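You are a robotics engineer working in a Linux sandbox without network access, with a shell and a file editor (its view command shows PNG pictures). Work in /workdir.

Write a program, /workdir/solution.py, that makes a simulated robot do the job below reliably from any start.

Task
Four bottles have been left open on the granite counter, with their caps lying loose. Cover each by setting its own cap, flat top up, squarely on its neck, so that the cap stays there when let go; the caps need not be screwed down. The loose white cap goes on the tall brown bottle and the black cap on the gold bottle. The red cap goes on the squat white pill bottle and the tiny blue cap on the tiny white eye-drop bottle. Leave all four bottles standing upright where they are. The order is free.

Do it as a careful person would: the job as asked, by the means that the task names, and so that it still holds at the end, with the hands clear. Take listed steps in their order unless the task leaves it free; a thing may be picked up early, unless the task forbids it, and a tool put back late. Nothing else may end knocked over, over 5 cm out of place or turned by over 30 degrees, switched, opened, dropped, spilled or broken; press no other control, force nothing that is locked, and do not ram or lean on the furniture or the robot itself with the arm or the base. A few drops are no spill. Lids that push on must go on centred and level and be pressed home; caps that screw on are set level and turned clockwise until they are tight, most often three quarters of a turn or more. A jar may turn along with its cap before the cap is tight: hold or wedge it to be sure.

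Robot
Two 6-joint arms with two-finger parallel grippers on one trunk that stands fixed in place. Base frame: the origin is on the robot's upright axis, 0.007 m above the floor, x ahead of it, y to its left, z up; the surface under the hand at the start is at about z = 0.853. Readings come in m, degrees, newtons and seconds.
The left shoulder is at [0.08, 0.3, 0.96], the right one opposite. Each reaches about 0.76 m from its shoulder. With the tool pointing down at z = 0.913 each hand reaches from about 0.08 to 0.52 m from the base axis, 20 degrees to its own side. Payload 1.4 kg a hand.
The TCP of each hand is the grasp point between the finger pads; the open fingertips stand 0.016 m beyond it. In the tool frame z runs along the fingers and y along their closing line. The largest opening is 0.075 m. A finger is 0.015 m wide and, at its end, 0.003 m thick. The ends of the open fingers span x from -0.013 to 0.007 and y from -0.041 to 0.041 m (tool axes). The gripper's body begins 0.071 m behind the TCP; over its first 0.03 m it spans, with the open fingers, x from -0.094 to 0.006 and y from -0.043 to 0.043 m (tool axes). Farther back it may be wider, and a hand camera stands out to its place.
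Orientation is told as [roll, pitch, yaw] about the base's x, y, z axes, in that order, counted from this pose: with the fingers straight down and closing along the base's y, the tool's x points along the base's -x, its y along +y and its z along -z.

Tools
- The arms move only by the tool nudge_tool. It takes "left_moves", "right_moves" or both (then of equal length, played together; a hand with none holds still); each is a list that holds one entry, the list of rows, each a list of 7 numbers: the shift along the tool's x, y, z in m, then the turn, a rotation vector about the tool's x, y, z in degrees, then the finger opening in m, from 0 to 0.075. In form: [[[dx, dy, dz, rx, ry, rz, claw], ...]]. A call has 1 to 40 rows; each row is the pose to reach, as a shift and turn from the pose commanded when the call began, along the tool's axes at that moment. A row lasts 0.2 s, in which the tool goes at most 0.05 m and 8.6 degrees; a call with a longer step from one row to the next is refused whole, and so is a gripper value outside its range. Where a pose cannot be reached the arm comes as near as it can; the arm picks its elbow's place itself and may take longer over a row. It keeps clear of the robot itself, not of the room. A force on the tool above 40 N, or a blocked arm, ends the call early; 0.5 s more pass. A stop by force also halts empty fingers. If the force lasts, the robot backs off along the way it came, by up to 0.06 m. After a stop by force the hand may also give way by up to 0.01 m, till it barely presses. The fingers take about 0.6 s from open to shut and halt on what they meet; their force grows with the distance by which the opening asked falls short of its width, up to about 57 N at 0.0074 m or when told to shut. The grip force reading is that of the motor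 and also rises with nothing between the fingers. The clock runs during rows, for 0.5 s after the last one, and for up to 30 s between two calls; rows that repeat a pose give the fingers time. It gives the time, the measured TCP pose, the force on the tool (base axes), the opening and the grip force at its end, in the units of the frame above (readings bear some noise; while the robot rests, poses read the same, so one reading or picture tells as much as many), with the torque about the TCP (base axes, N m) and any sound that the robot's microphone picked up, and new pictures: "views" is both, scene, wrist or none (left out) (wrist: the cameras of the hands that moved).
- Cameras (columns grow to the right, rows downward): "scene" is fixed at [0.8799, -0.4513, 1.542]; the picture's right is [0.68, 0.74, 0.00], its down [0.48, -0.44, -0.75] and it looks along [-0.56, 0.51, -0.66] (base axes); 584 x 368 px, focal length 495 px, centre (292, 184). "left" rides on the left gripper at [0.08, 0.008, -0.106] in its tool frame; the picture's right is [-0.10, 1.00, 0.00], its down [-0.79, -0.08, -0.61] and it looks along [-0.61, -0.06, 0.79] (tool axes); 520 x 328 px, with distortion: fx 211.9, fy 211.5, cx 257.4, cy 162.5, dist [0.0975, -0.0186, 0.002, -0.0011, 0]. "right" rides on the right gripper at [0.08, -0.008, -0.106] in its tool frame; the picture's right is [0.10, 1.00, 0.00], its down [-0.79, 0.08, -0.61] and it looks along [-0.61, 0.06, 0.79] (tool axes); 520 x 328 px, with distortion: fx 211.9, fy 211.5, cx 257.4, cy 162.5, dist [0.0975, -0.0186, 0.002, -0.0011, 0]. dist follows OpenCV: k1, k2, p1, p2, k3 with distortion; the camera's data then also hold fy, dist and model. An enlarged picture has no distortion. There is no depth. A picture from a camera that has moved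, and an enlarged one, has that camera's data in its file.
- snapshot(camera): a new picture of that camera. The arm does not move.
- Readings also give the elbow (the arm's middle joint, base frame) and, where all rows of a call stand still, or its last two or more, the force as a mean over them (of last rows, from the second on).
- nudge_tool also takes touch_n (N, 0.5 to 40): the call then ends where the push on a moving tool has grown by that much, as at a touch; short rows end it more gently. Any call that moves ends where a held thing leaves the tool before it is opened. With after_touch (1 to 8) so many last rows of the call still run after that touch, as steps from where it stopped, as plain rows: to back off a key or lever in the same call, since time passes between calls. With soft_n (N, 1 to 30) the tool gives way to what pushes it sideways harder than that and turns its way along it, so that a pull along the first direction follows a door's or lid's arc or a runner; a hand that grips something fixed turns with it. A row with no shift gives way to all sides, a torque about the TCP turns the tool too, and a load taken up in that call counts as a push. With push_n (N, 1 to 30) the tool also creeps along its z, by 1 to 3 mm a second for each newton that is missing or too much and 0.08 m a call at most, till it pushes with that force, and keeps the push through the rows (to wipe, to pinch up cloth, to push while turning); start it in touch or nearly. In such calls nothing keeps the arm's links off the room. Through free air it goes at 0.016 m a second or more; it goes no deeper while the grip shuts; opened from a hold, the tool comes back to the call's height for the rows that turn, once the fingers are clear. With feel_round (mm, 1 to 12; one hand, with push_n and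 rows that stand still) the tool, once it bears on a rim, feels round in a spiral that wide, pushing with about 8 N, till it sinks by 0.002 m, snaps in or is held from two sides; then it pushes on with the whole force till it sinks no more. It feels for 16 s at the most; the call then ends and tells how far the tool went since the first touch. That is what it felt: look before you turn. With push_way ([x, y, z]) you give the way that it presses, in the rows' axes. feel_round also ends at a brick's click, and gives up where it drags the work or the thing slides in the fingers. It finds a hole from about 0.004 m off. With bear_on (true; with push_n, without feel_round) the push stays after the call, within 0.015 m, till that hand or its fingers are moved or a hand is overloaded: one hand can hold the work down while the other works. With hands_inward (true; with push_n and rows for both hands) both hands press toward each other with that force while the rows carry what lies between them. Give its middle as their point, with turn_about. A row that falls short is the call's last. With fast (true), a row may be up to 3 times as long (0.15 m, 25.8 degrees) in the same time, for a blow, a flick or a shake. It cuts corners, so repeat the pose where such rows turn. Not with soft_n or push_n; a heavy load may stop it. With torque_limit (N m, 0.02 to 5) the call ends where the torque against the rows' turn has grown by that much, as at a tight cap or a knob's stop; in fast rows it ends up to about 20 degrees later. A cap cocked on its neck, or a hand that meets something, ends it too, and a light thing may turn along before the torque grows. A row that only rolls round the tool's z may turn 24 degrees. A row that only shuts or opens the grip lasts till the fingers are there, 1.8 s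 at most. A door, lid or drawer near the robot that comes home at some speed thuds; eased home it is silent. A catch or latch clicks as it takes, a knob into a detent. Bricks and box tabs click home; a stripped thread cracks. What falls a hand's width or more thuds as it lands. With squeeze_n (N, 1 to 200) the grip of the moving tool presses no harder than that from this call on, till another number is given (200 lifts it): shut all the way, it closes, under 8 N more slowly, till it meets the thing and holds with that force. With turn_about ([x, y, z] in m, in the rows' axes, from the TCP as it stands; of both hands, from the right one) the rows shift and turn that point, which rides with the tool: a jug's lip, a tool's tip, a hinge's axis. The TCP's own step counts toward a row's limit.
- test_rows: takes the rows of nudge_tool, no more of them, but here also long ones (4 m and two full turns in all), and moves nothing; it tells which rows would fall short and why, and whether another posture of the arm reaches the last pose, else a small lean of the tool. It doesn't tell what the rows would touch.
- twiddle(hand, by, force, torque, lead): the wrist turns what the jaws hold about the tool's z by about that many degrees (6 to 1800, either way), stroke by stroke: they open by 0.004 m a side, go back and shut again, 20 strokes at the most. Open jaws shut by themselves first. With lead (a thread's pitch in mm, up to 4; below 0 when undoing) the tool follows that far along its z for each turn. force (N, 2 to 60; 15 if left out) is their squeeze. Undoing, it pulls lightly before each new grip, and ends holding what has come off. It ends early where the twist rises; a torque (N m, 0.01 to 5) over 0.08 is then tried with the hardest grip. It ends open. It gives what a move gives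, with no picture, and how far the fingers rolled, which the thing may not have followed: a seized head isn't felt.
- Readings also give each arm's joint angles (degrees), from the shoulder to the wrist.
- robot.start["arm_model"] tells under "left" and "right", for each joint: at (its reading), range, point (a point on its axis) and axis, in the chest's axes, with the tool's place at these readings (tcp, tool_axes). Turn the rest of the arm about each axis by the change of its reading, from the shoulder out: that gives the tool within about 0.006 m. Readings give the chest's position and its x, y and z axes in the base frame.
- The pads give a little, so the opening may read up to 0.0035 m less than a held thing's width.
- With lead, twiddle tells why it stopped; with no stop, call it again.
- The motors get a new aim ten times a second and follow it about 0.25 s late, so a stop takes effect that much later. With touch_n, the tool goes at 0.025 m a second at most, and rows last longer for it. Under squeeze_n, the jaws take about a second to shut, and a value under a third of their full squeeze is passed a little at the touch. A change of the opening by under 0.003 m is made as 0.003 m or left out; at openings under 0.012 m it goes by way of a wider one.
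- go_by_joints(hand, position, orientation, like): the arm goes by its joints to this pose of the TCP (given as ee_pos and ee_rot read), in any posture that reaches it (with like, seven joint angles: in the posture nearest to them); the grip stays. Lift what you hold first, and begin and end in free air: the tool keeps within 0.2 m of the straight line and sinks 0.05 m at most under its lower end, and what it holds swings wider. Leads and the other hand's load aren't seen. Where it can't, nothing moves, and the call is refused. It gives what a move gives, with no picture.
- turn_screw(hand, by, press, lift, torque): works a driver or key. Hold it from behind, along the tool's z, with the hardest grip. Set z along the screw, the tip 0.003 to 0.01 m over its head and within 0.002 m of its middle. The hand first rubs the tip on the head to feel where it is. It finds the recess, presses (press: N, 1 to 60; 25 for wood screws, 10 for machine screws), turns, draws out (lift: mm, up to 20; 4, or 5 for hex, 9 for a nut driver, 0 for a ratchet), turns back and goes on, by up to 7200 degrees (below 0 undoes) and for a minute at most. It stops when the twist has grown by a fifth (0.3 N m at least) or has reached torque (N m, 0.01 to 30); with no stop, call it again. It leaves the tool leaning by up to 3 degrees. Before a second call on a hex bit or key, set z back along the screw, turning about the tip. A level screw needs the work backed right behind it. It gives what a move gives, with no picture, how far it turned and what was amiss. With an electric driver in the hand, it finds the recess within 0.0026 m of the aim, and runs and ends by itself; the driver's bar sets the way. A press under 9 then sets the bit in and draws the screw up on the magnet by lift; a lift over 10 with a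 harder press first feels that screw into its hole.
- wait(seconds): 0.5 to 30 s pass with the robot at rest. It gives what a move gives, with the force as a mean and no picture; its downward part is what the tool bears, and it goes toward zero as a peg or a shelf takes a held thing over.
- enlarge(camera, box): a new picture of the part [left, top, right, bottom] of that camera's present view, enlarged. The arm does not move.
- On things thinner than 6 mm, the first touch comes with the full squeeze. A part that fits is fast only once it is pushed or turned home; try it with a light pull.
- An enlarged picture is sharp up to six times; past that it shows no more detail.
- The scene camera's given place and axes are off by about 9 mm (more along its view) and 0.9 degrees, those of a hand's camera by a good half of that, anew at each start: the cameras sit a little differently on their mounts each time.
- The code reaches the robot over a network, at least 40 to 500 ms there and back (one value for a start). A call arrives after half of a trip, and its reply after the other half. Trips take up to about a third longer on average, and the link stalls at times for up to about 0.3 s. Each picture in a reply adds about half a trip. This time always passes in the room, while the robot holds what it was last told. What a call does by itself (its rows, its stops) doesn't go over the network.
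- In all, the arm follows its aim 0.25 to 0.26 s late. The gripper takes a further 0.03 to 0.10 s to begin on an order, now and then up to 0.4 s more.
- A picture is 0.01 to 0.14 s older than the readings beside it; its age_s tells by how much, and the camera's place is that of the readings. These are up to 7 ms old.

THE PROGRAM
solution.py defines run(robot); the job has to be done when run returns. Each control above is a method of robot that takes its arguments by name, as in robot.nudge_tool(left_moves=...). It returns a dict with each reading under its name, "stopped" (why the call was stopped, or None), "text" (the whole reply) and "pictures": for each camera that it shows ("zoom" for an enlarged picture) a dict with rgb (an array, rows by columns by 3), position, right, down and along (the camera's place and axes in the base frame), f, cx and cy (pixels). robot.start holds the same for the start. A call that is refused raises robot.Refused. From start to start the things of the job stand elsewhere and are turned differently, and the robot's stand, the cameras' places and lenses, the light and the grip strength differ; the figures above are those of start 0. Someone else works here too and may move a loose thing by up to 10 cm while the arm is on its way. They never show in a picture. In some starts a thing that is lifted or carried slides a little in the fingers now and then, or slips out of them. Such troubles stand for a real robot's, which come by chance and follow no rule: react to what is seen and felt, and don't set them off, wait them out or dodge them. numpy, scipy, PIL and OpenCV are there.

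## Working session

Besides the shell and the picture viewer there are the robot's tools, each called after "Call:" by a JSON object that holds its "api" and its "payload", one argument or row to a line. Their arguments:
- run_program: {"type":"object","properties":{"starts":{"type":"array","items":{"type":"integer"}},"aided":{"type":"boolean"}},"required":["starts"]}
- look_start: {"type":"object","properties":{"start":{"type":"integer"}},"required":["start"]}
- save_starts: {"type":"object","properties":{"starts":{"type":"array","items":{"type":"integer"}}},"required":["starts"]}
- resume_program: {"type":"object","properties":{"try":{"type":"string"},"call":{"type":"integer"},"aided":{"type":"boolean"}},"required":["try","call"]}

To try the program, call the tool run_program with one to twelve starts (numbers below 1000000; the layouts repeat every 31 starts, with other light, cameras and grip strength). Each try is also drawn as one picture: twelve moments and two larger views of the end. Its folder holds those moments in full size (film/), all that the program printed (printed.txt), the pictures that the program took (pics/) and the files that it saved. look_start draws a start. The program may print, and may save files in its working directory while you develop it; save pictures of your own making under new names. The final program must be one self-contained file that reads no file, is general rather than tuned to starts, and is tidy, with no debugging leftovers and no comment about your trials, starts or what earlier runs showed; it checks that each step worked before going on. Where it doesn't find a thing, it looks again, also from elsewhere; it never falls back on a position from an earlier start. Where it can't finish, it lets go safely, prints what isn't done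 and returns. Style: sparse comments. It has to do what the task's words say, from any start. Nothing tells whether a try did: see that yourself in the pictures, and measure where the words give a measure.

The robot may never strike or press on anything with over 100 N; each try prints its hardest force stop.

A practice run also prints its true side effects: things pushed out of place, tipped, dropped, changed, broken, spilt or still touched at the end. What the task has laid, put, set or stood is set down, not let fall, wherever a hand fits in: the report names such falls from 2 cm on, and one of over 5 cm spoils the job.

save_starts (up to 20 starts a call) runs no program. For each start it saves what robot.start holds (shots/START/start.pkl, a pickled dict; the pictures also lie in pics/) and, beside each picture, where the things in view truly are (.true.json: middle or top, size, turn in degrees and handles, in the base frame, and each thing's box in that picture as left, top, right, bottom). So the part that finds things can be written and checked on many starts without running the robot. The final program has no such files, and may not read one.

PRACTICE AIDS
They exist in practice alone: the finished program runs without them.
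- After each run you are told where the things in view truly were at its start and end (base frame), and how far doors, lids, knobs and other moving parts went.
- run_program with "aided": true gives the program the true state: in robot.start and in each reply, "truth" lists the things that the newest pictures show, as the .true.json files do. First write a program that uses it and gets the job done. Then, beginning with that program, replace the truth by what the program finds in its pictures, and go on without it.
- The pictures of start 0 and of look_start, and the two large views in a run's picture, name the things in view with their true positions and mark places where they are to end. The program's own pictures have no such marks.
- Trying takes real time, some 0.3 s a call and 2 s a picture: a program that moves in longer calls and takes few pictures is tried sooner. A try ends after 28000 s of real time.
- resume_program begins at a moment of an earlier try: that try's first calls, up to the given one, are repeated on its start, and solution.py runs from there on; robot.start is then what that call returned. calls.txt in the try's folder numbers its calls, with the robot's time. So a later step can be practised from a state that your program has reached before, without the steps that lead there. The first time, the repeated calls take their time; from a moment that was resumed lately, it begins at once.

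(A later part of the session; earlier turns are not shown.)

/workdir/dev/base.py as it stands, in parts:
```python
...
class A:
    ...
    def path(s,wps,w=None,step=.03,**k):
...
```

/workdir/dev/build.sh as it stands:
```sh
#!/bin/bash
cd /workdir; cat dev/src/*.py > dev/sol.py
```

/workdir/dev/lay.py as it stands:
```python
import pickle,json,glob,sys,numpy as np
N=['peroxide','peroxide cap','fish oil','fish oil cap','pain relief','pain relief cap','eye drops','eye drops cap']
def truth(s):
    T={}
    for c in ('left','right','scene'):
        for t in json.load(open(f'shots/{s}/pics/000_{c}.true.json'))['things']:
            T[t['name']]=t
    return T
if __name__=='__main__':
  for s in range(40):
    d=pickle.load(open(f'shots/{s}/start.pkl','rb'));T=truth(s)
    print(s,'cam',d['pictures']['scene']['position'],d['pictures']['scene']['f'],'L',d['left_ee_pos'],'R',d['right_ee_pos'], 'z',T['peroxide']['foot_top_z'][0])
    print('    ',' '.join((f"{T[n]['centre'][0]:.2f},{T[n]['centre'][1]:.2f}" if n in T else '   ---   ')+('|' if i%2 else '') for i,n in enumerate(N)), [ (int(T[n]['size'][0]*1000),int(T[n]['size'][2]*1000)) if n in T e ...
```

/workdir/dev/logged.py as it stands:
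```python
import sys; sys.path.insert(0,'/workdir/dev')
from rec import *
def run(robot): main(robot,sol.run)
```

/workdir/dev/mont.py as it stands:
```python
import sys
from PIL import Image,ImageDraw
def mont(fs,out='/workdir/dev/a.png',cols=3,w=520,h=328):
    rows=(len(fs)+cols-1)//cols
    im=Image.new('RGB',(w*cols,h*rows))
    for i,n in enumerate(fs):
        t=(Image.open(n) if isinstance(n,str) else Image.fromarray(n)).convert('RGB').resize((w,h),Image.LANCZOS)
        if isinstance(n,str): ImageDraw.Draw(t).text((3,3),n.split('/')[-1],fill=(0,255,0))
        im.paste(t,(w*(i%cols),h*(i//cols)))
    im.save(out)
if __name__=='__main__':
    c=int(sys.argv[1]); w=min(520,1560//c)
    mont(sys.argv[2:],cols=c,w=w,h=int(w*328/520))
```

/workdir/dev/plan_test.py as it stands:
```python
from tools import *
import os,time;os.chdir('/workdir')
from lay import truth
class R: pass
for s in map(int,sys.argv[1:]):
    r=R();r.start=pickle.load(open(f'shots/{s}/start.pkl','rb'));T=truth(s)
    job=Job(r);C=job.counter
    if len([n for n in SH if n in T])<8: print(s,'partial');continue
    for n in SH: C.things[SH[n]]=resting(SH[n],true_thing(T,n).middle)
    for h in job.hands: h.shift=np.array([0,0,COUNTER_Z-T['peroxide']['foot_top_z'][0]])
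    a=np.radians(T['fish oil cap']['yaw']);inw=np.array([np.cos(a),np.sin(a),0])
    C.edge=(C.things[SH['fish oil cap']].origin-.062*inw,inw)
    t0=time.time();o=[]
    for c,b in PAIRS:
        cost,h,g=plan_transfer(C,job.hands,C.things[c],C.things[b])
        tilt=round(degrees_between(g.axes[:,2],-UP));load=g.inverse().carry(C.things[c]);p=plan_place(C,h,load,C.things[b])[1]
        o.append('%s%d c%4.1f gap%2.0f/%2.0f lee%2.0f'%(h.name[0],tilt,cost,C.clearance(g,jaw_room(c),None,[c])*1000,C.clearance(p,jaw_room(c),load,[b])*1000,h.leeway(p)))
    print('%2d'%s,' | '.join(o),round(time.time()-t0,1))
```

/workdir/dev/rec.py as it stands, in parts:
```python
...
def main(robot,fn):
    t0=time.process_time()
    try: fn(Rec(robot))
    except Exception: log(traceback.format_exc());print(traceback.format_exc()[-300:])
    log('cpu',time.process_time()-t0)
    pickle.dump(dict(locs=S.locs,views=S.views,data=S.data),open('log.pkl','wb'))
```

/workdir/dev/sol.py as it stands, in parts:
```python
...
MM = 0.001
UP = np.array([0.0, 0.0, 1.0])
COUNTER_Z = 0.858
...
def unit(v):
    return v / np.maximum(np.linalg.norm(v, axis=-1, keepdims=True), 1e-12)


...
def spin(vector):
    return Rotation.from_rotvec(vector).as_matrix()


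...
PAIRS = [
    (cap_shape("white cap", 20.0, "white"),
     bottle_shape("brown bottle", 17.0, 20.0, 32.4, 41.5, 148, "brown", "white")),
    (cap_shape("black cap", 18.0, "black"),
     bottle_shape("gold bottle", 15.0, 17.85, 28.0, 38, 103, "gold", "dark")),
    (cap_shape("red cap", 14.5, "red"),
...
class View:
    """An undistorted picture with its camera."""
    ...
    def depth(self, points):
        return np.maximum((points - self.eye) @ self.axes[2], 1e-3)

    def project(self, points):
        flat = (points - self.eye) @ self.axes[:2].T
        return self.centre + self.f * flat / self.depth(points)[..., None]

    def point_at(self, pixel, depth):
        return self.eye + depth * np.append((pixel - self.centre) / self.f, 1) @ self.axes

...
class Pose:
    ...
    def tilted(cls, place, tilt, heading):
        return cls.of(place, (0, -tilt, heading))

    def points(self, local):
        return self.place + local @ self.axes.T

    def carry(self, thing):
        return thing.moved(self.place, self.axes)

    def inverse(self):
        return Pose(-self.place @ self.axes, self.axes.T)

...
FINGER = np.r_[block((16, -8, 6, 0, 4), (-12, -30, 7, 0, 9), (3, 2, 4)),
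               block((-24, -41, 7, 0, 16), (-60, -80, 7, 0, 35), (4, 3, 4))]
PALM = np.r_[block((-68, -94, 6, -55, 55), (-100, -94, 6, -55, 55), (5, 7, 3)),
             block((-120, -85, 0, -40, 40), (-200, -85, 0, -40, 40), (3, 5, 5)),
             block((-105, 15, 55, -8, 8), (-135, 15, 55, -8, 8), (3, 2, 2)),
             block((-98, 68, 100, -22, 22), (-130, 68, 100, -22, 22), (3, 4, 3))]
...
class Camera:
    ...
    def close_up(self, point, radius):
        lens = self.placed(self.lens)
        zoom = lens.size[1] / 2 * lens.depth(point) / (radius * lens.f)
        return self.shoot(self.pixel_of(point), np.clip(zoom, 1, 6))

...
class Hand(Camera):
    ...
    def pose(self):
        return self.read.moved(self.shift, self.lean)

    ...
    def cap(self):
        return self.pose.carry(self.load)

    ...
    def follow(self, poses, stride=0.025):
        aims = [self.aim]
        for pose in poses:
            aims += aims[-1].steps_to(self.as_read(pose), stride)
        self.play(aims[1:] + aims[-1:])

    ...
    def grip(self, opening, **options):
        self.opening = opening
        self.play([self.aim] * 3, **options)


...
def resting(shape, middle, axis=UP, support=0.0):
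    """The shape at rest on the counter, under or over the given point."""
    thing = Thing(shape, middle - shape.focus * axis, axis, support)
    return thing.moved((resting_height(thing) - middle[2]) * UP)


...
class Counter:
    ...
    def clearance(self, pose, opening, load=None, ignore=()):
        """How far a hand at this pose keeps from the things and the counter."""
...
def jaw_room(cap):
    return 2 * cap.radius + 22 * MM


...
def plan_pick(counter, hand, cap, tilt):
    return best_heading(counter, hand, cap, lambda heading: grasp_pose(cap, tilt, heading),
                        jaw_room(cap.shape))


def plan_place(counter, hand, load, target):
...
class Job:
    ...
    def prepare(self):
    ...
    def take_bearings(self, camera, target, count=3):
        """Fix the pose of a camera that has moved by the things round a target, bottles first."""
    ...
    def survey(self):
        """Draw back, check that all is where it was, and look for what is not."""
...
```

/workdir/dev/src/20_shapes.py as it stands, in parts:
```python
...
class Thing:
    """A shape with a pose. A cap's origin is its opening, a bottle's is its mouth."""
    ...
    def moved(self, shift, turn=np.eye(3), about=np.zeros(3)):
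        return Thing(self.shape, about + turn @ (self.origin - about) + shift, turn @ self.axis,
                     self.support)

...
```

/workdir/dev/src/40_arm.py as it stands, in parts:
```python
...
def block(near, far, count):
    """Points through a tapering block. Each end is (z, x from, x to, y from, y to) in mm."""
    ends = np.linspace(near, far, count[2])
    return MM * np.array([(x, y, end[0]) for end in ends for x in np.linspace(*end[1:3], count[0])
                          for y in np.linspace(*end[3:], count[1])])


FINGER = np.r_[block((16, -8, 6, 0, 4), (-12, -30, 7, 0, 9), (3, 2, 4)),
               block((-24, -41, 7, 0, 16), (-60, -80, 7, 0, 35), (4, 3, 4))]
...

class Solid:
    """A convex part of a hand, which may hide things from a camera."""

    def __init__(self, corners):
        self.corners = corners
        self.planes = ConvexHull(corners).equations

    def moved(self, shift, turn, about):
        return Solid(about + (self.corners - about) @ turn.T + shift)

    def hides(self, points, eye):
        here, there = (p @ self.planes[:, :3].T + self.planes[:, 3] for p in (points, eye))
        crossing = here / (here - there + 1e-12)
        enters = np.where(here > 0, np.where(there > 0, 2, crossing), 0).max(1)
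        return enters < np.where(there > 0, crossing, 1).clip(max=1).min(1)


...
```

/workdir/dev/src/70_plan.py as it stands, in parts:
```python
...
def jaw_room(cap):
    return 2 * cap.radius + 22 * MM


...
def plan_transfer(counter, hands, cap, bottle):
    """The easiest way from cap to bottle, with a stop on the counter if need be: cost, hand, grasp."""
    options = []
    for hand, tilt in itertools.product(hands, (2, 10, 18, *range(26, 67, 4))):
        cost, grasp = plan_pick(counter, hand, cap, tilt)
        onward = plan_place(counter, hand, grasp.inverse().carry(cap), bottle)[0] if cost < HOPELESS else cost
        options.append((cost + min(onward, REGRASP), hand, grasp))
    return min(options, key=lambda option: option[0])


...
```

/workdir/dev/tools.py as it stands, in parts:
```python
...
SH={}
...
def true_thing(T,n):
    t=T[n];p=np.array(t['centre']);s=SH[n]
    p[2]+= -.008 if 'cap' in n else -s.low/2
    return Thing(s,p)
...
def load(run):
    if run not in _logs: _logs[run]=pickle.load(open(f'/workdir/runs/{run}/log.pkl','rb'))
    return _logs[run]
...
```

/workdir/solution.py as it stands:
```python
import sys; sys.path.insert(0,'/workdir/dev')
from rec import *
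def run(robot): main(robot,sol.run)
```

View /workdir/dev/a.png

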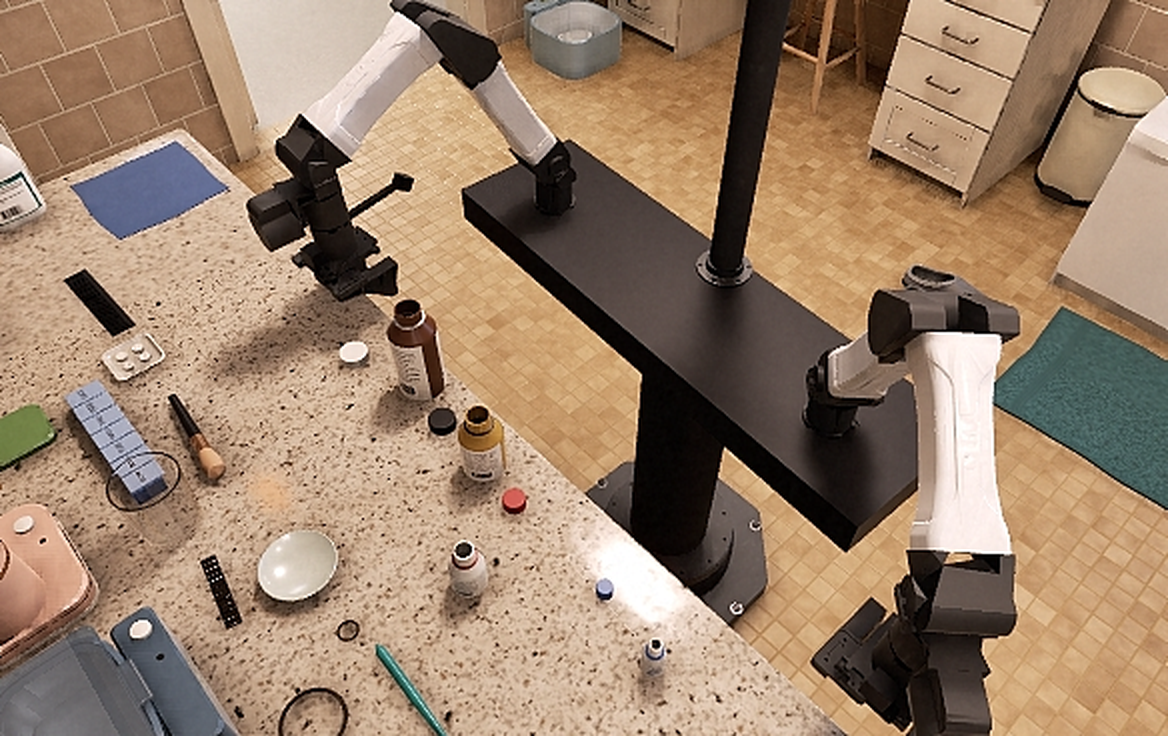

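```bash
cd /workdir; ls runs/003_start0 runs/003_start0/pics runs/004_start0/pics | head -80; cat > dev/exp_hand.py <<'E'
import sys; sys.path.insert(0,'/workdir/dev')
from rec import *
def exp(robot):
    job=Job(robot);job.prepare();job.survey()
    h=job.hands[0];eye=job.scene.eye
    out=[]
    mid=Thing(None,job.counter.edge[0]+.1*job.counter.edge[1])
    for place,tilt,head,roll,op in [((.5,.25,1.15),45,25,0,.075),((.5,.25,1.15),45,25,0,.05),((.5,.25,1.15),45,25,90,.05),((.5,.25,1.15),30,-20,0,.058),((.55,.28,1.2),100,25,0,.058)]:
        h.opening=op
        P=Pose.tilted(place,tilt,head);P=Pose(P.place,P.axes@spin(np.radians(roll)*UP))
        h.follow([P]);h.grip(op)
        job.take_bearings(h,mid,4)
        v=job.scene.close_up(h.pose.points(np.array([-.02,0,-.08])),.13)
        out.append((v.rgb.astype(np.uint8),v.eye,v.axes,v.f,v.centre,h.pose.place,h.pose.axes,h.width))
    pickle.dump(out,open('hand.pkl','wb'))
def run(robot): main(robot,exp)
E
cp dev/exp_hand.py solution.py; cat shots/16/pics/000_scene.json
```

```text
runs/003_start0:
calls.txt
film
film.png
pics
printed.txt
solution.py

runs/003_start0/pics:
000_left.json
000_left.png
000_right.json
000_right.png
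000_scene.json
000_scene.png
001_left.json
001_left.png
001_right.json
001_right.png
001_scene.json
001_scene.png
002_zoom.json
002_zoom.png
003_zoom.json
003_zoom.png
004_zoom.json
004_zoom.png
005_zoom.json
005_zoom.png
006_zoom.json
006_zoom.png
007_zoom.json
007_zoom.png
008_zoom.json
008_zoom.png
009_zoom.json
009_zoom.png
011_zoom.json
011_zoom.png
012_zoom.json
012_zoom.png
013_zoom.json
013_zoom.png
014_zoom.json
014_zoom.png

runs/004_start0/pics:
000_left.json
000_left.png
000_right.json
000_right.png
000_scene.json
000_scene.png
005_left.json
005_left.png
005_scene.json
005_scene.png
006_zoom.json
006_zoom.png
007_zoom.json
007_zoom.png
008_left.json
008_left.png
009_zoom.json
009_zoom.png
013_zoom.json
013_zoom.png
016_zoom.json
016_zoom.png
020_zoom.json
020_zoom.png
023_zoom.json
023_zoom.png
027_zoom.json
027_zoom.png
030_zoom.json
030_zoom.png
034_zoom.json
034_zoom.png
037_zoom.json
{"position": [0.7593, 0.6376, 1.7591], "right": [-0.7798, 0.626, 0.0], "down": [0.4708, 0.5866, -0.659], "along": [-0.4125, -0.5139, -0.7521], "f": 424.3, "cx": 292.0, "cy": 184.0, "age_s": 0.03}
```

Call:
{"api": "run_program", "payload": {
  "starts": [16],
  "aided": true
}}

```text
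start 16: the program ran to its end; ended at 53 s after 57 calls; force stops 0; side effects: none; picture: runs/017_start16/film.png
truly, at the start (base frame, m): eye drops cap middle [0.459, 0.305, 0.872], turned 4.0 degrees; eye drops middle [0.475, 0.403, 0.893], turned 149.0 degrees; pain relief cap middle [0.47, 0.145, 0.872], turned 4.0 degrees; pain relief middle [0.571, 0.196, 0.9], turned -49.0 degrees; fish oil cap middle [0.47, -0.015, 0.872], turned 4.0 degrees; fish oil middle [0.464, 0.073, 0.915], turned -40.0 degrees; peroxide cap middle [0.502, -0.193, 0.872], turned 4.0 degrees; peroxide middle [0.452, -0.091, 0.938], turned -73.0 degrees; third oak chest top drawer middle [0.696, -0.286, 0.755], slid to 0.0 (shut 0.0, open 0.42); makeup brush middle [0.733, -0.198, 0.875], turned 89.0 degrees; pill dish middle [0.746, -0.388, 0.869], turned 4.0 degrees; first oak chest top drawer middle [0.643, 0.522, 0.755], slid to 0.0 (shut 0.0, open 0.42); third oak chest third drawer middle [0.692, -0.287, 0.602], slid to 0.0 (shut 0.0, open 0.42); blue thursday lid middle [0.816, -0.283, 0.89], turned to -0.0 degrees (shut 0.0, open 115.0); blue wednesday lid middle [0.814, -0.253, 0.89], turned to -0.0 degrees (shut 0.0, open 115.0); comb middle [0.745, -0.538, 0.866], turned 96.0 degrees
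truly, at the end (base frame, m): eye drops cap middle [0.459, 0.305, 0.872], turned 4.0 degrees; eye drops middle [0.475, 0.403, 0.893], turned 149.0 degrees; pain relief cap middle [0.47, 0.145, 0.872], turned 4.0 degrees; pain relief middle [0.571, 0.196, 0.9], turned -49.0 degrees; fish oil cap middle [0.47, -0.015, 0.872], turned 4.0 degrees; fish oil middle [0.464, 0.073, 0.915], turned -40.0 degrees; peroxide cap middle [0.502, -0.193, 0.872], turned 4.0 degrees; peroxide middle [0.452, -0.091, 0.938], turned -73.0 degrees; toothbrush middle [0.691, 0.29, 0.874], turned 92.0 degrees; gold ring middle [0.709, 0.161, 0.867], turned 4.0 degrees; night guard middle [0.687, 0.431, 0.869], turned 24.0 degrees; yellow sponge middle [0.777, 0.341, 0.879]; silver bangle middle [0.785, 0.226, 0.869], turned 4.0 degrees; electric toothbrush middle [0.692, 0.581, 0.967], turned -86.0 degrees; ring dish middle [0.716, 0.061, 0.874], turned 4.0 degrees; soaking cup middle [0.767, 0.506, 0.901], turned 4.0 degrees
truly, parts that move: third oak chest top drawer slides from 0 (shut) to 420 (open) mm: 0 at the start, 0 to 0 on the way, 0 at the end; first oak chest top drawer slides from 0 (shut) to 420 (open) mm: 0 at the start, 0 to 0 on the way, 0 at the end; third oak chest third drawer slides from 0 (shut) to 420 (open) mm: 0 at the start, 0 to 0 on the way, 0 at the end; blue thursday lid turns from 0 (shut) to 115 (open) degrees: -0 at the start, -0 to -0 on the way, -0 at the end; blue wednesday lid turns from 0 (shut) to 115 (open) degrees: -0 at the start, -0 to -0 on the way, -0 at the end; blue friday lid turns from 0 (shut) to 115 (open) degrees: -0 at the start, -0 to -0 on the way, -0 at the end; watch band link turns from -30 (shut) to 30 (open) degrees: -0 at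 the start, -0 to -0 on the way, -0 at the end; watch band link turns from -30 (shut) to 30 (open) degrees: -0 at the start, -0 to -0 on the way, -0 at the end
```

```bash
cd /workdir; cp dev/logged.py solution.py; cd dev; cat > hand_view.py <<'E'
from tools import *
O=pickle.load(open('/workdir/runs/017_start16/hand.pkl','rb'))
ims=[]
for rgb,eye,axes,f,c,p,A,w in O:
    v=View(rgb,eye,axes,f,c);P=Pose(p,A);k=1.6
    im=cv2.resize((255*(rgb/255)**.5).astype(np.uint8),None,fx=k,fy=k,interpolation=cv2.INTER_CUBIC)
    fi=FINGER+(0,w/2,0)
    for part,col in ((PALM,(0,255,0)),(fi,(255,0,0)),(fi*(1,-1,1),(0,255,255))):
        for u in v.project(P.points(part)): cv2.circle(im,tuple(int(x) for x in (u+.5)*k),2,col,-1)
    print(rgb.shape,w,unit(eye-p)@A)
    H=im.shape[0];x0=(im.shape[1]-H)//2
    ims.append(im[:,x0:x0+H])
mont(ims,cols=3,w=520,h=520)
E
python hand_view.py
```

```text
(368, 584, 3) 0.0749 [-0.93  0.31 -0.19]
(368, 584, 3) 0.0499 [-0.93  0.31 -0.19]
(368, 584, 3) 0.0499 [ 0.26  0.94 -0.23]
(368, 584, 3) 0.0579 [ 0.07  0.92 -0.38]
(368, 584, 3) 0.0579 [-0.7   0.33  0.63]
```

View /workdir/dev/a.png

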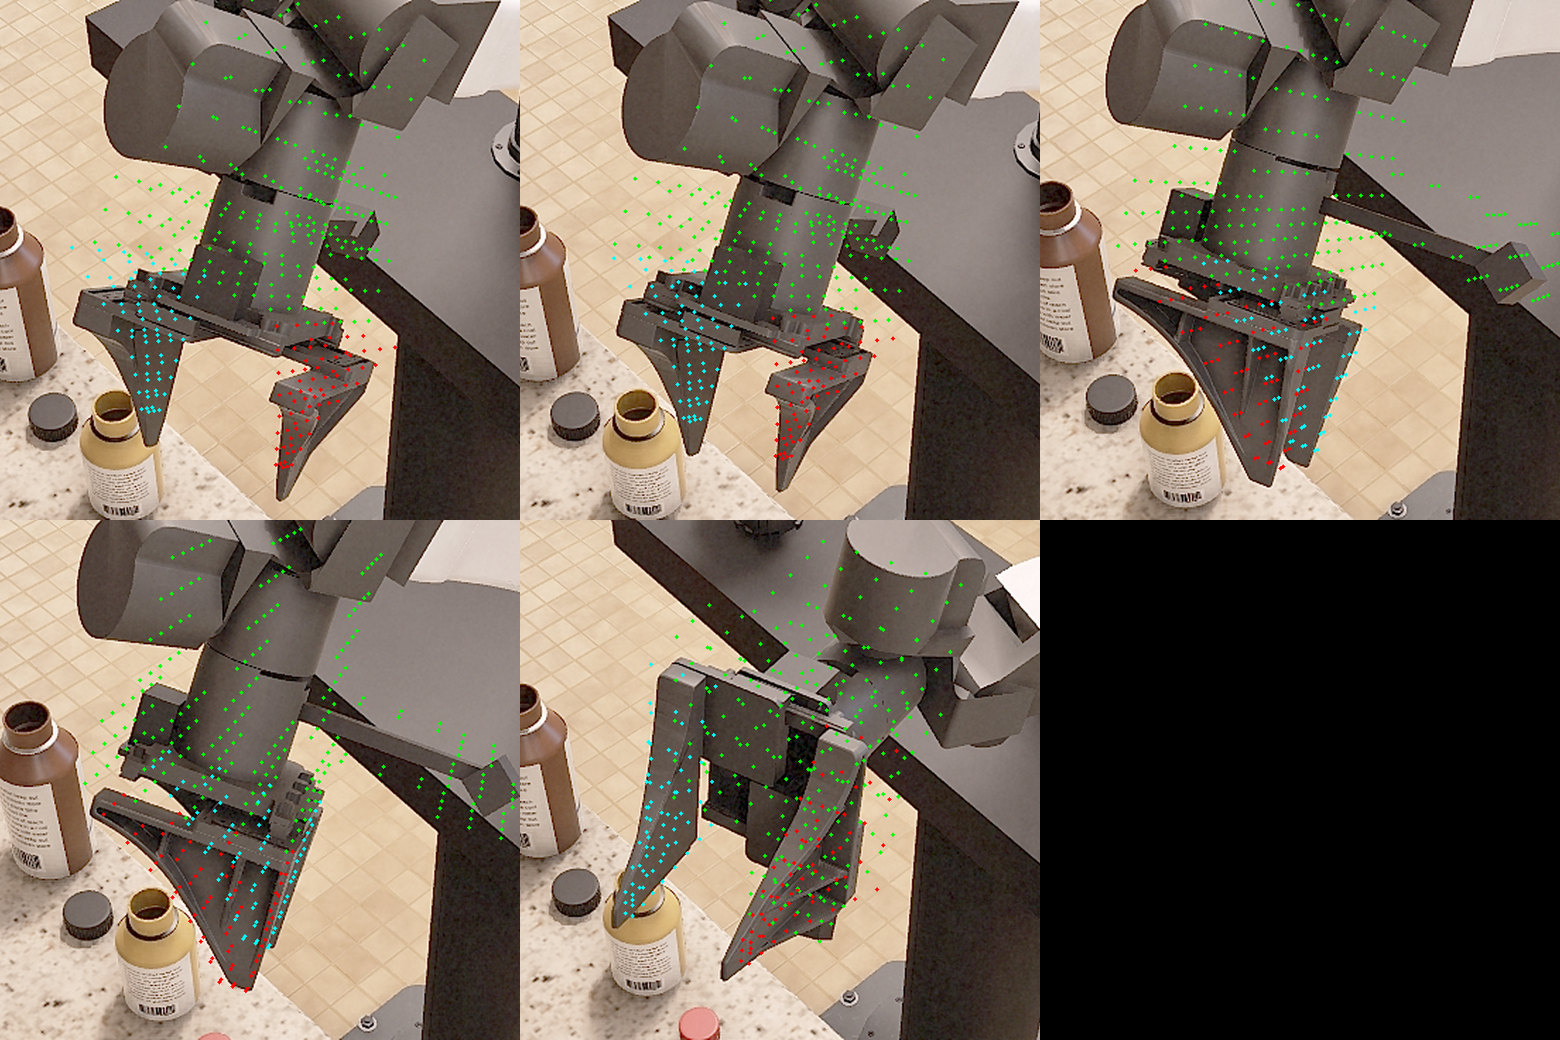

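```bash
cd /workdir/dev; cat > hand_view.py <<'E'
from tools import *
O=pickle.load(open('/workdir/runs/017_start16/hand.pkl','rb'))
ims=[]
tips={1:[(779-520,490),(693-520,455)],2:[(1264-1040,484),None],3:[(240,990-520),None],4:[(725-520,977-520),(616-520,925-520)]}
for i in (1,2,3,4):
    rgb,eye,axes,f,c,p,A,w=O[i]
    v=View(rgb,eye,axes,f,c);P=Pose(p,A);k=2.1
    d=[]
    for s,u in zip((1,-1),tips[i]):
        if u:
            u=np.array(u)/520*368+(108,0)-.5;X=P.points(np.array([0,s*(w/2+.002),.016]));d.append(v.point_at(u,v.depth(X))-X)
    print(np.array(d)*1000);P=P.moved(np.mean(d,0))
    im=cv2.resize((255*(rgb/255)**.5).astype(np.uint8),None,fx=k,fy=k,interpolation=cv2.INTER_CUBIC)
    def box(a,b,col,s=1,off=0):
        R=[np.array([(e[1],e[3],e[0]),(e[2],e[3],e[0]),(e[2],e[5],e[0]),(e[1],e[4],e[0])])*MM for e in (a,b)]
        U=[((v.project(P.points((r+(0,off,0))*(1,s,1)))+.5)*k).astype(np.int32) for r in R]
        cv2.polylines(im,U,True,col,1,cv2.LINE_AA)
        for x,y in zip(*U): cv2.line(im,tuple(map(int,x)),tuple(map(int,y)),col,1,cv2.LINE_AA)
    for s in (1,-1):
        box((16,-7,6,0,4,4),(-42,-58,7,0,12,22),(255,0,0),s,w/2)
        box((-42,-58,7,0,12,22),(-60,-94,7,0,14,25),(255,0,0),s,w/2)
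    box((-71,-94,6,-43,43,43),(-101,-94,6,-43,43,43),(0,255,0))
    box((-136,-120,-10,-33,33,33),(-200,-120,-10,-33,33,33),(0,255,255))
    H=im.shape[0];x0=(im.shape[1]-H)//2
    ims.append(im[:,x0:x0+H])
mont(ims,cols=2,w=770,h=770)
E
python hand_view.py
```

```text
[[ 10.26   8.92 -11.46]
 [  8.91  11.43 -12.42]]
[[ 7.27  3.9  -6.45]]
[[-0.96  2.69 -1.22]]
[[12.34  0.55 -6.92]
 [ 8.84  1.75 -5.85]]
```

View /workdir/dev/a.png

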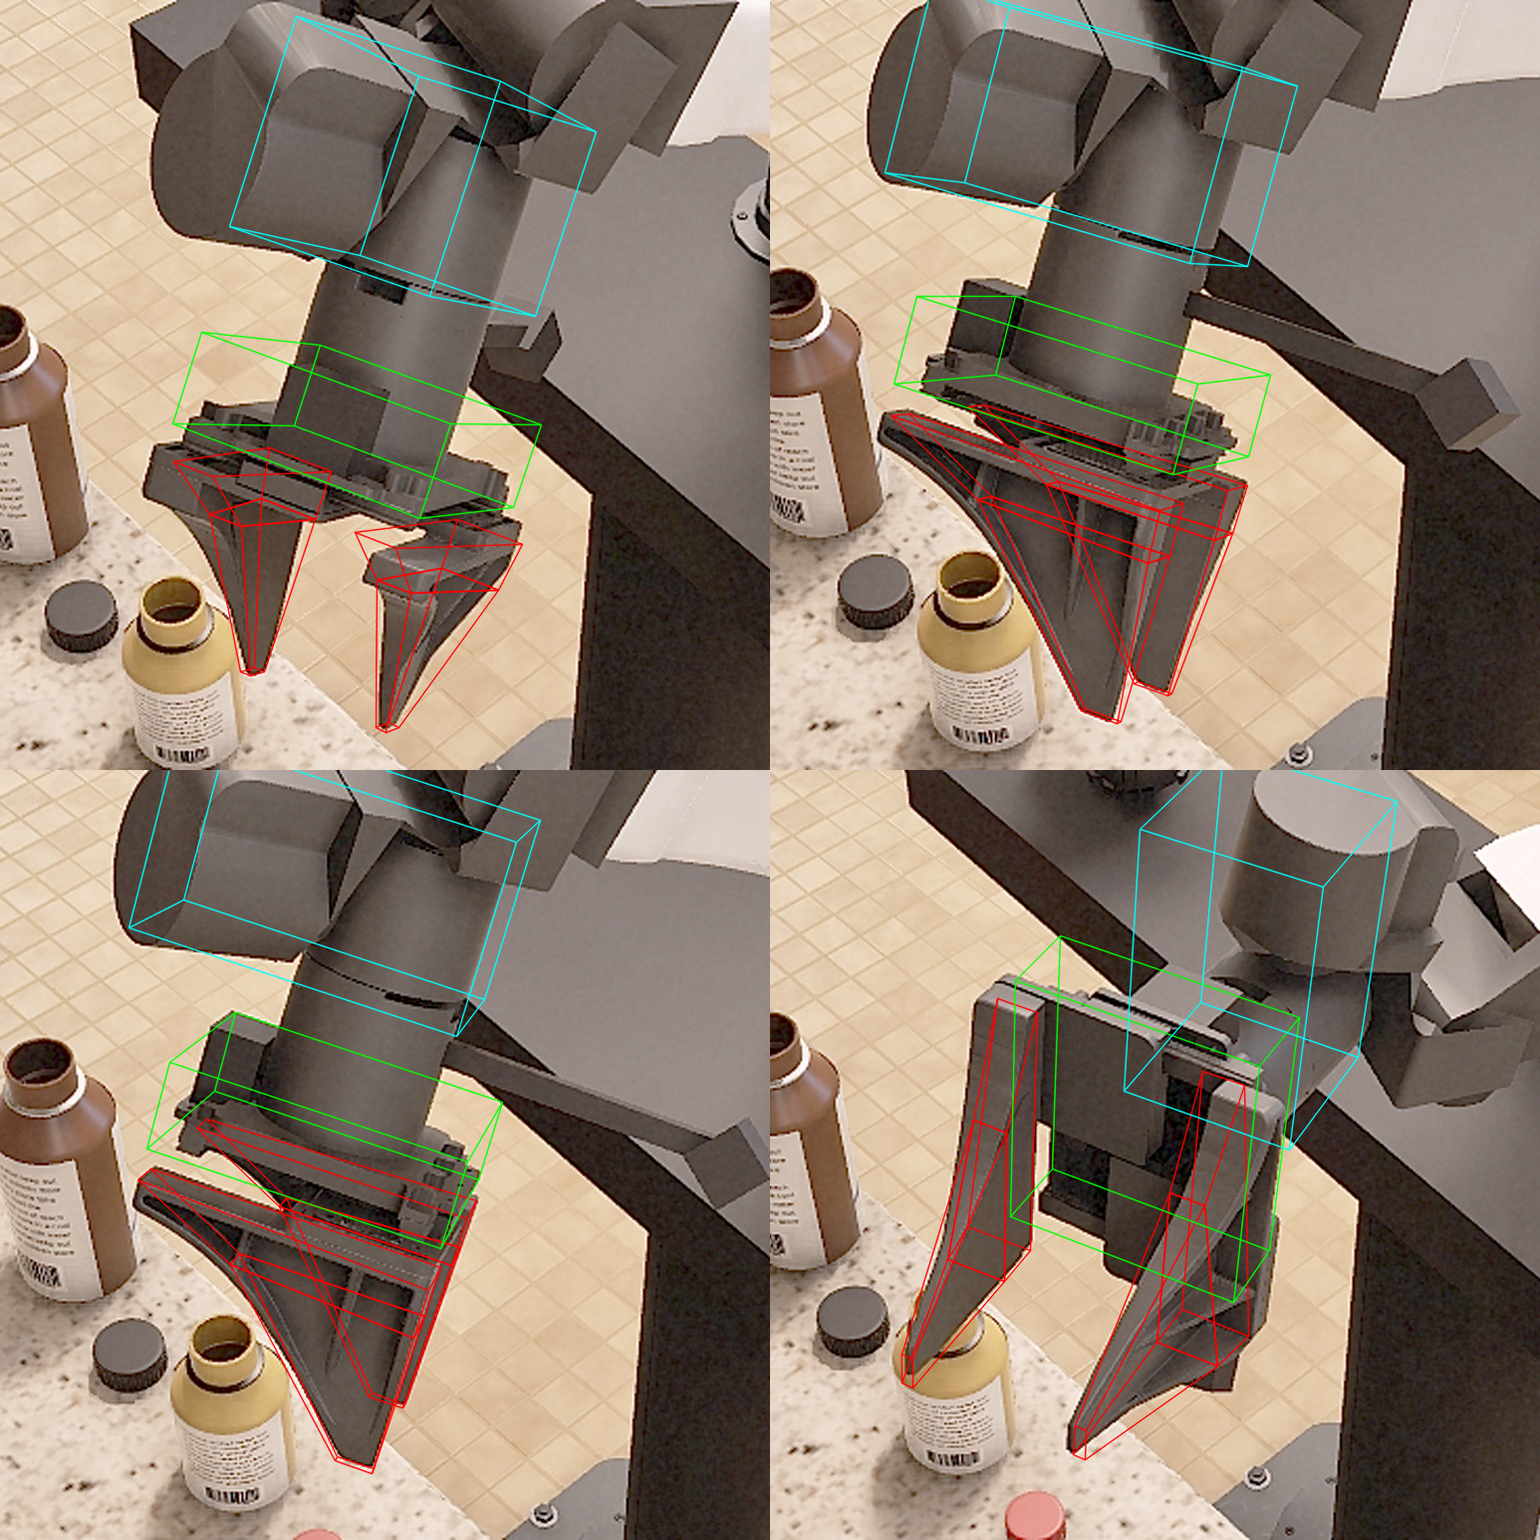

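```bash
cd /workdir; python - <<'E'
p='dev/src/40_arm.py';s=open(p).read()
a=s.index('FINGER = np.r_[');b=s.index('class Solid')
s=s[:a]+'''FINGER = np.r_[block((16, -8, 6, 0, 4), (-12, -34, 7, 0, 11), (3, 2, 4)),
               block((-24, -46, 7, 0, 15), (-42, -66, 7, 0, 21), (5, 2, 3)),
               block((-53, -94, 7, 0, 24), (-62, -94, 7, 0, 24), (7, 2, 2))]
PALM = np.r_[block((-70, -94, 6, -44, 44), (-86, -94, 6, -44, 44), (5, 5, 2)),
             block((-103, -90, -13, -30, 30), (-122, -75, -13, -30, 30), (4, 3, 2)),
             block((-140, -125, -8, -38, 38), (-200, -125, -8, -38, 38), (5, 4, 3)),
             block((-122, 0, 55, -8, 8), (-108, 30, 55, -8, 8), (3, 2, 2)),
             block((-98, 68, 100, -22, 22), (-130, 68, 100, -22, 22), (3, 4, 3))]


'''+s[b:]
open(p,'w').write(s)
p='dev/src/70_plan.py';s=open(p).read()
s=s.replace('2 * cap.radius + 22 * MM','2 * cap.radius + 18 * MM').replace('range(26, 67, 4)','range(26, 79, 4)')
open(p,'w').write(s)
E
dev/build.sh; cd dev; (python plan_test.py $(seq 0 15) > /tmp/p1 & python plan_test.py $(seq 16 30) 35 36 38 > /tmp/p2; wait; cat /tmp/p1 /tmp/p2)
```

```text
 0 r42 c 2.7 gap32/45 lee28 | r46 c 5.8 gap31/37 lee16 | r34 c 0.7 gap45/41 lee 8 | l30 c 0.0 gap45/45 lee15 7.9
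 1 r54 c 4.3 gap45/45 lee 7 | r38 c 1.0 gap37/45 lee 9 | l54 c 3.9 gap38/45 lee 8 | l42 c 1.0 gap45/45 lee11 7.5
 2 r58 c 4.6 gap45/45 lee10 | r42 c 1.0 gap41/45 lee12 | l34 c 1.8 gap32/45 lee20 | l34 c 0.5 gap45/36 lee10 8.3
 3 r42 c 1.0 gap45/45 lee11 | r38 c11.4 gap11/45 lee14 | l50 c 3.3 gap35/45 lee 8 | l46 c 2.3 gap45/45 lee 7 6.0
 4 r58 c 4.6 gap45/45 lee10 | l54 c 3.5 gap45/45 lee10 | l30 c 0.2 gap39/45 lee 9 | l30 c 0.2 gap36/45 lee20 6.6
 5 r50 c 2.8 gap45/45 lee 9 | r46 c 2.0 gap40/45 lee 8 | l46 c 1.7 gap45/45 lee11 | l34 c 0.2 gap45/45 lee10 7.3
 6 r54 c 3.4 gap45/45 lee10 | r46 c 2.1 gap34/45 lee10 | l26 c16.1 gap 9/45 lee21 | l30 c 0.0 gap45/45 lee15 7.2
 7 r46 c 1.7 gap45/45 lee10 | r50 c 2.9 gap45/40 lee 8 | l34 c 0.8 gap34/45 lee18 | l38 c 3.1 gap32/45 lee38 8.2
 8 r38 c 0.8 gap45/45 lee 9 | r38 c 0.9 gap45/45 lee 8 | r42 c 2.2 gap34/45 lee 7 | l58 c 5.7 gap45/38 lee 7 8.1
 9 r62 c 5.9 gap45/45 lee10 | l58 c 4.7 gap41/45 lee 9 | l46 c 6.2 gap30/31 lee 7 | l30 c 0.0 gap45/45 lee18 6.7
10 r46 c 1.7 gap45/45 lee10 | r42 c 3.2 gap45/25 lee 9 | l46 c 1.7 gap43/45 lee11 | l26 c 5.0 gap20/45 lee26 7.4
11 r46 c 8.9 gap22/45 lee34 | r46 c 3.7 gap27/45 lee11 | l38 c 0.9 gap45/45 lee 8 | l34 c 0.2 gap45/45 lee 9 6.9
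12 r42 c 1.6 gap37/45 lee18 | l46 c 2.4 gap45/45 lee 7 | l30 c 0.2 gap45/45 lee 9 | l30 c 0.0 gap45/45 lee12 7.7
13 r54 c 3.9 gap45/45 lee 8 | r46 c 2.0 gap45/45 lee 8 | l26 c 6.6 gap17/45 lee29 | l42 c 1.1 gap41/40 lee10 7.9
14 r42 c 1.0 gap45/45 lee11 | r50 c 2.9 gap45/36 lee10 | r54 c 3.7 gap38/45 lee 9 | l54 c 3.4 gap45/45 lee10 6.7
15 r42 c 1.1 gap40/45 lee10 | r42 c 1.0 gap45/45 lee11 | l30 c 0.5 gap36/45 lee13 | l42 c 5.8 gap26/45 lee11 7.0
16 r30 c 1.5 gap28/45 lee13 | l34 c22.7 gap 7/45 lee19 | l46 c 5.4 gap24/45 lee23 | l30 c 0.0 gap45/45 lee26 6.2
17 r42 c 1.0 gap45/45 lee10 | r46 c 1.7 gap45/45 lee10 | r38 c 7.0 gap18/45 lee 9 | l50 c 2.7 gap45/43 lee 9 8.9
18 r46 c 1.7 gap40/45 lee11 | r58 c 5.6 gap45/45 lee 7 | l50 c 3.6 gap45/31 lee 8 | l38 c 0.5 gap45/42 lee 9 6.1
19 r46 c 7.9 gap22/45 lee29 | r58 c 8.0 gap32/44 lee11 | l38 c 1.1 gap32/45 lee 9 | l66 c 9.7 gap45/31 lee 6 5.6
20 r54 c 3.5 gap45/45 lee10 | r46 c 2.4 gap40/45 lee 8 | l42 c 1.9 gap34/45 lee12 | l34 c 0.2 gap45/45 lee10 6.7
21 r58 c 5.3 gap45/45 lee 8 | l46 c 1.7 gap45/45 lee 9 | l46 c 1.9 gap40/37 lee10 | l38 c 4.1 gap29/45 lee32 6.8
22 r50 c 2.5 gap45/45 lee10 | r42 c 1.0 gap45/45 lee10 | l46 c 1.7 gap45/45 lee10 | l30 c 0.4 gap37/45 lee31 6.6
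23 r54 c 3.5 gap45/45 lee 9 | l46 c 2.0 gap45/45 lee 8 | l30 c 0.2 gap41/45 lee15 | l34 c 0.4 gap45/45 lee 9 7.4
24 r50 c 2.5 gap45/45 lee11 | r38 c 5.6 gap25/45 lee16 | l58 c 6.2 gap29/40 lee 8 | l30 c 1.8 gap27/45 lee23 7.0
25 r50 c 2.8 gap45/45 lee 9 | l42 c 1.0 gap45/45 lee10 | l34 c 0.2 gap45/43 lee10 | l38 c 0.6 gap45/45 lee 9 7.2
26 r54 c 3.4 gap45/45 lee10 | l46 c 1.7 gap45/45 lee10 | l30 c 0.1 gap43/45 lee 9 | l26 c 6.3 gap21/45 lee27 7.2
27 r46 c 1.7 gap45/45 lee10 | r42 c 1.0 gap45/45 lee10 | l54 c 4.2 gap45/45 lee 7 | l42 c 1.2 gap45/45 lee 9 6.1
28 r46 c 1.8 gap45/45 lee 9 | l54 c 4.6 gap39/33 lee 8 | l34 c 0.4 gap41/45 lee 9 | l50 c 2.5 gap45/45 lee11 7.2
29 r46 c 1.7 gap45/45 lee10 | r54 c17.3 gap40/11 lee 5 | l34 c 0.4 gap37/45 lee11 | l34 c 1.1 gap34/45 lee24 6.8
30 r42 c 1.0 gap45/45 lee10 | r42 c 3.0 gap30/45 lee19 | l42 c 2.5 gap34/45 lee16 | l42 c 1.6 gap45/35 lee10 7.1
35 r54 c 4.0 gap45/45 lee 8 | l54 c 3.5 gap45/45 lee10 | l30 c 0.1 gap39/45 lee10 | l30 c 0.2 gap36/45 lee21 7.6
36 r50 c 2.9 gap45/45 lee 8 | r46 c 2.1 gap40/45 lee 8 | l46 c 1.7 gap45/45 lee10 | l34 c 0.2 gap45/45 lee10 6.0
38 r46 c 1.7 gap45/45 lee11 | r50 c 2.6 gap45/40 lee 9 | l34 c 0.8 gap34/45 lee19 | l38 c 3.1 gap32/45 lee39 8.2
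```

```bash
cd /workdir/dev; cat > plan2.py <<'E'
from tools import *
import os,time;os.chdir('/workdir')
from lay import truth
class R: pass
for s,k in ((16,1),(6,2),(3,1),(29,1)):
    r=R();r.start=pickle.load(open(f'shots/{s}/start.pkl','rb'));T=truth(s)
    job=Job(r);C=job.counter
    for n in SH: C.things[SH[n]]=resting(SH[n],true_thing(T,n).middle)
    for h in job.hands: h.shift=np.array([0,0,COUNTER_Z-T['peroxide']['foot_top_z'][0]])
    a=np.radians(T['fish oil cap']['yaw']);inw=np.array([np.cos(a),np.sin(a),0])
    C.edge=(C.things[SH['fish oil cap']].origin-.062*inw,inw)
    c,b=PAIRS[k]
    for h in job.hands:
        o=[]
        for tilt in (2,10,18,26,34,42,50,58,66,74,82,88):
            cost,g=plan_pick(C,h,C.things[c],tilt);load=g.inverse().carry(C.things[c]);c2,p=plan_place(C,h,load,C.things[b])
            o.append('%d:%.0f+%.0f g%.0f/%.0f'%(tilt,cost,c2,C.clearance(g,jaw_room(c),None,[c])*1000,C.clearance(p,jaw_room(c),load,[b])*1000))
        print(s,h.name[0],' '.join(o))
E
python plan2.py
```

```text
16 l 2:141+216 g-11/45 10:141+177 g-12/45 18:134+152 g-11/45 26:131+0 g-12/45 34:23+0 g7/45 42:131+1 g-9/45 50:131+2 g-13/45 58:125+5 g0/45 66:16+7 g7/45 74:14+11 g9/45 82:12+15 g10/45 88:11+18 g11/42
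16 r 2:141+216 g-0/45 10:141+177 g3/45 18:131+152 g-7/45 26:131+141 g-12/45 34:131+4 g-20/45 42:131+1 g-27/45 50:131+2 g-31/45 58:124+5 g2/45 66:19+7 g5/45 74:14+11 g10/45 82:12+15 g11/42 88:11+18 g12/44
6 l 2:141+216 g-7/45 10:130+177 g2/45 18:21+11 g5/45 26:16+0 g9/45 34:24+0 g5/45 42:131+1 g-6/45 50:125+2 g0/45 58:125+5 g0/45 66:124+7 g1/45 74:124+11 g1/45 82:120+15 g4/45 88:18+19 g5/45
6 r 2:141+216 g4/45 10:141+177 g3/45 18:141+152 g-4/45 26:141+141 g-10/45 34:141+141 g-15/45 42:133+142 g-19/45 50:131+6 g-21/45 58:124+5 g1/45 66:123+7 g2/44 74:123+11 g2/42 82:121+15 g3/43 88:19+18 g5/39
3 l 2:141+216 g-17/36 10:141+177 g-14/45 18:141+152 g-7/45 26:132+4 g-13/45 34:131+0 g-16/45 42:131+1 g-20/45 50:25+2 g7/45 58:18+5 g6/45 66:18+7 g7/45 74:17+11 g9/45 82:16+15 g10/45 88:16+18 g9/41
3 r 2:141+216 g-15/45 10:132+177 g-14/45 18:20+152 g5/45 26:18+6 g5/45 34:12+0 g10/45 42:11+1 g11/45 50:9+2 g13/45 58:9+5 g14/45 66:8+7 g15/45 74:7+11 g16/45 82:9+15 g14/43 88:8+18 g14/43
29 l 2:141+216 g-14/45 10:141+177 g-5/44 18:139+152 g5/42 26:4+141 g20/35 34:0+141 g35/26 42:0+142 g45/17 50:0+143 g45/7 58:0+146 g45/-2 66:0+147 g44/-7 74:0+31 g36/6 82:1+29 g31/14 88:2+31 g27/13
29 r 2:141+216 g12/45 10:141+177 g12/45 18:4+152 g21/42 26:4+141 g21/29 34:3+141 g35/19 42:1+142 g40/14 50:0+17 g38/15 58:0+22 g42/5 66:0+22 g41/12 74:0+23 g36/15 82:1+26 g31/17 88:2+27 g27/16
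```

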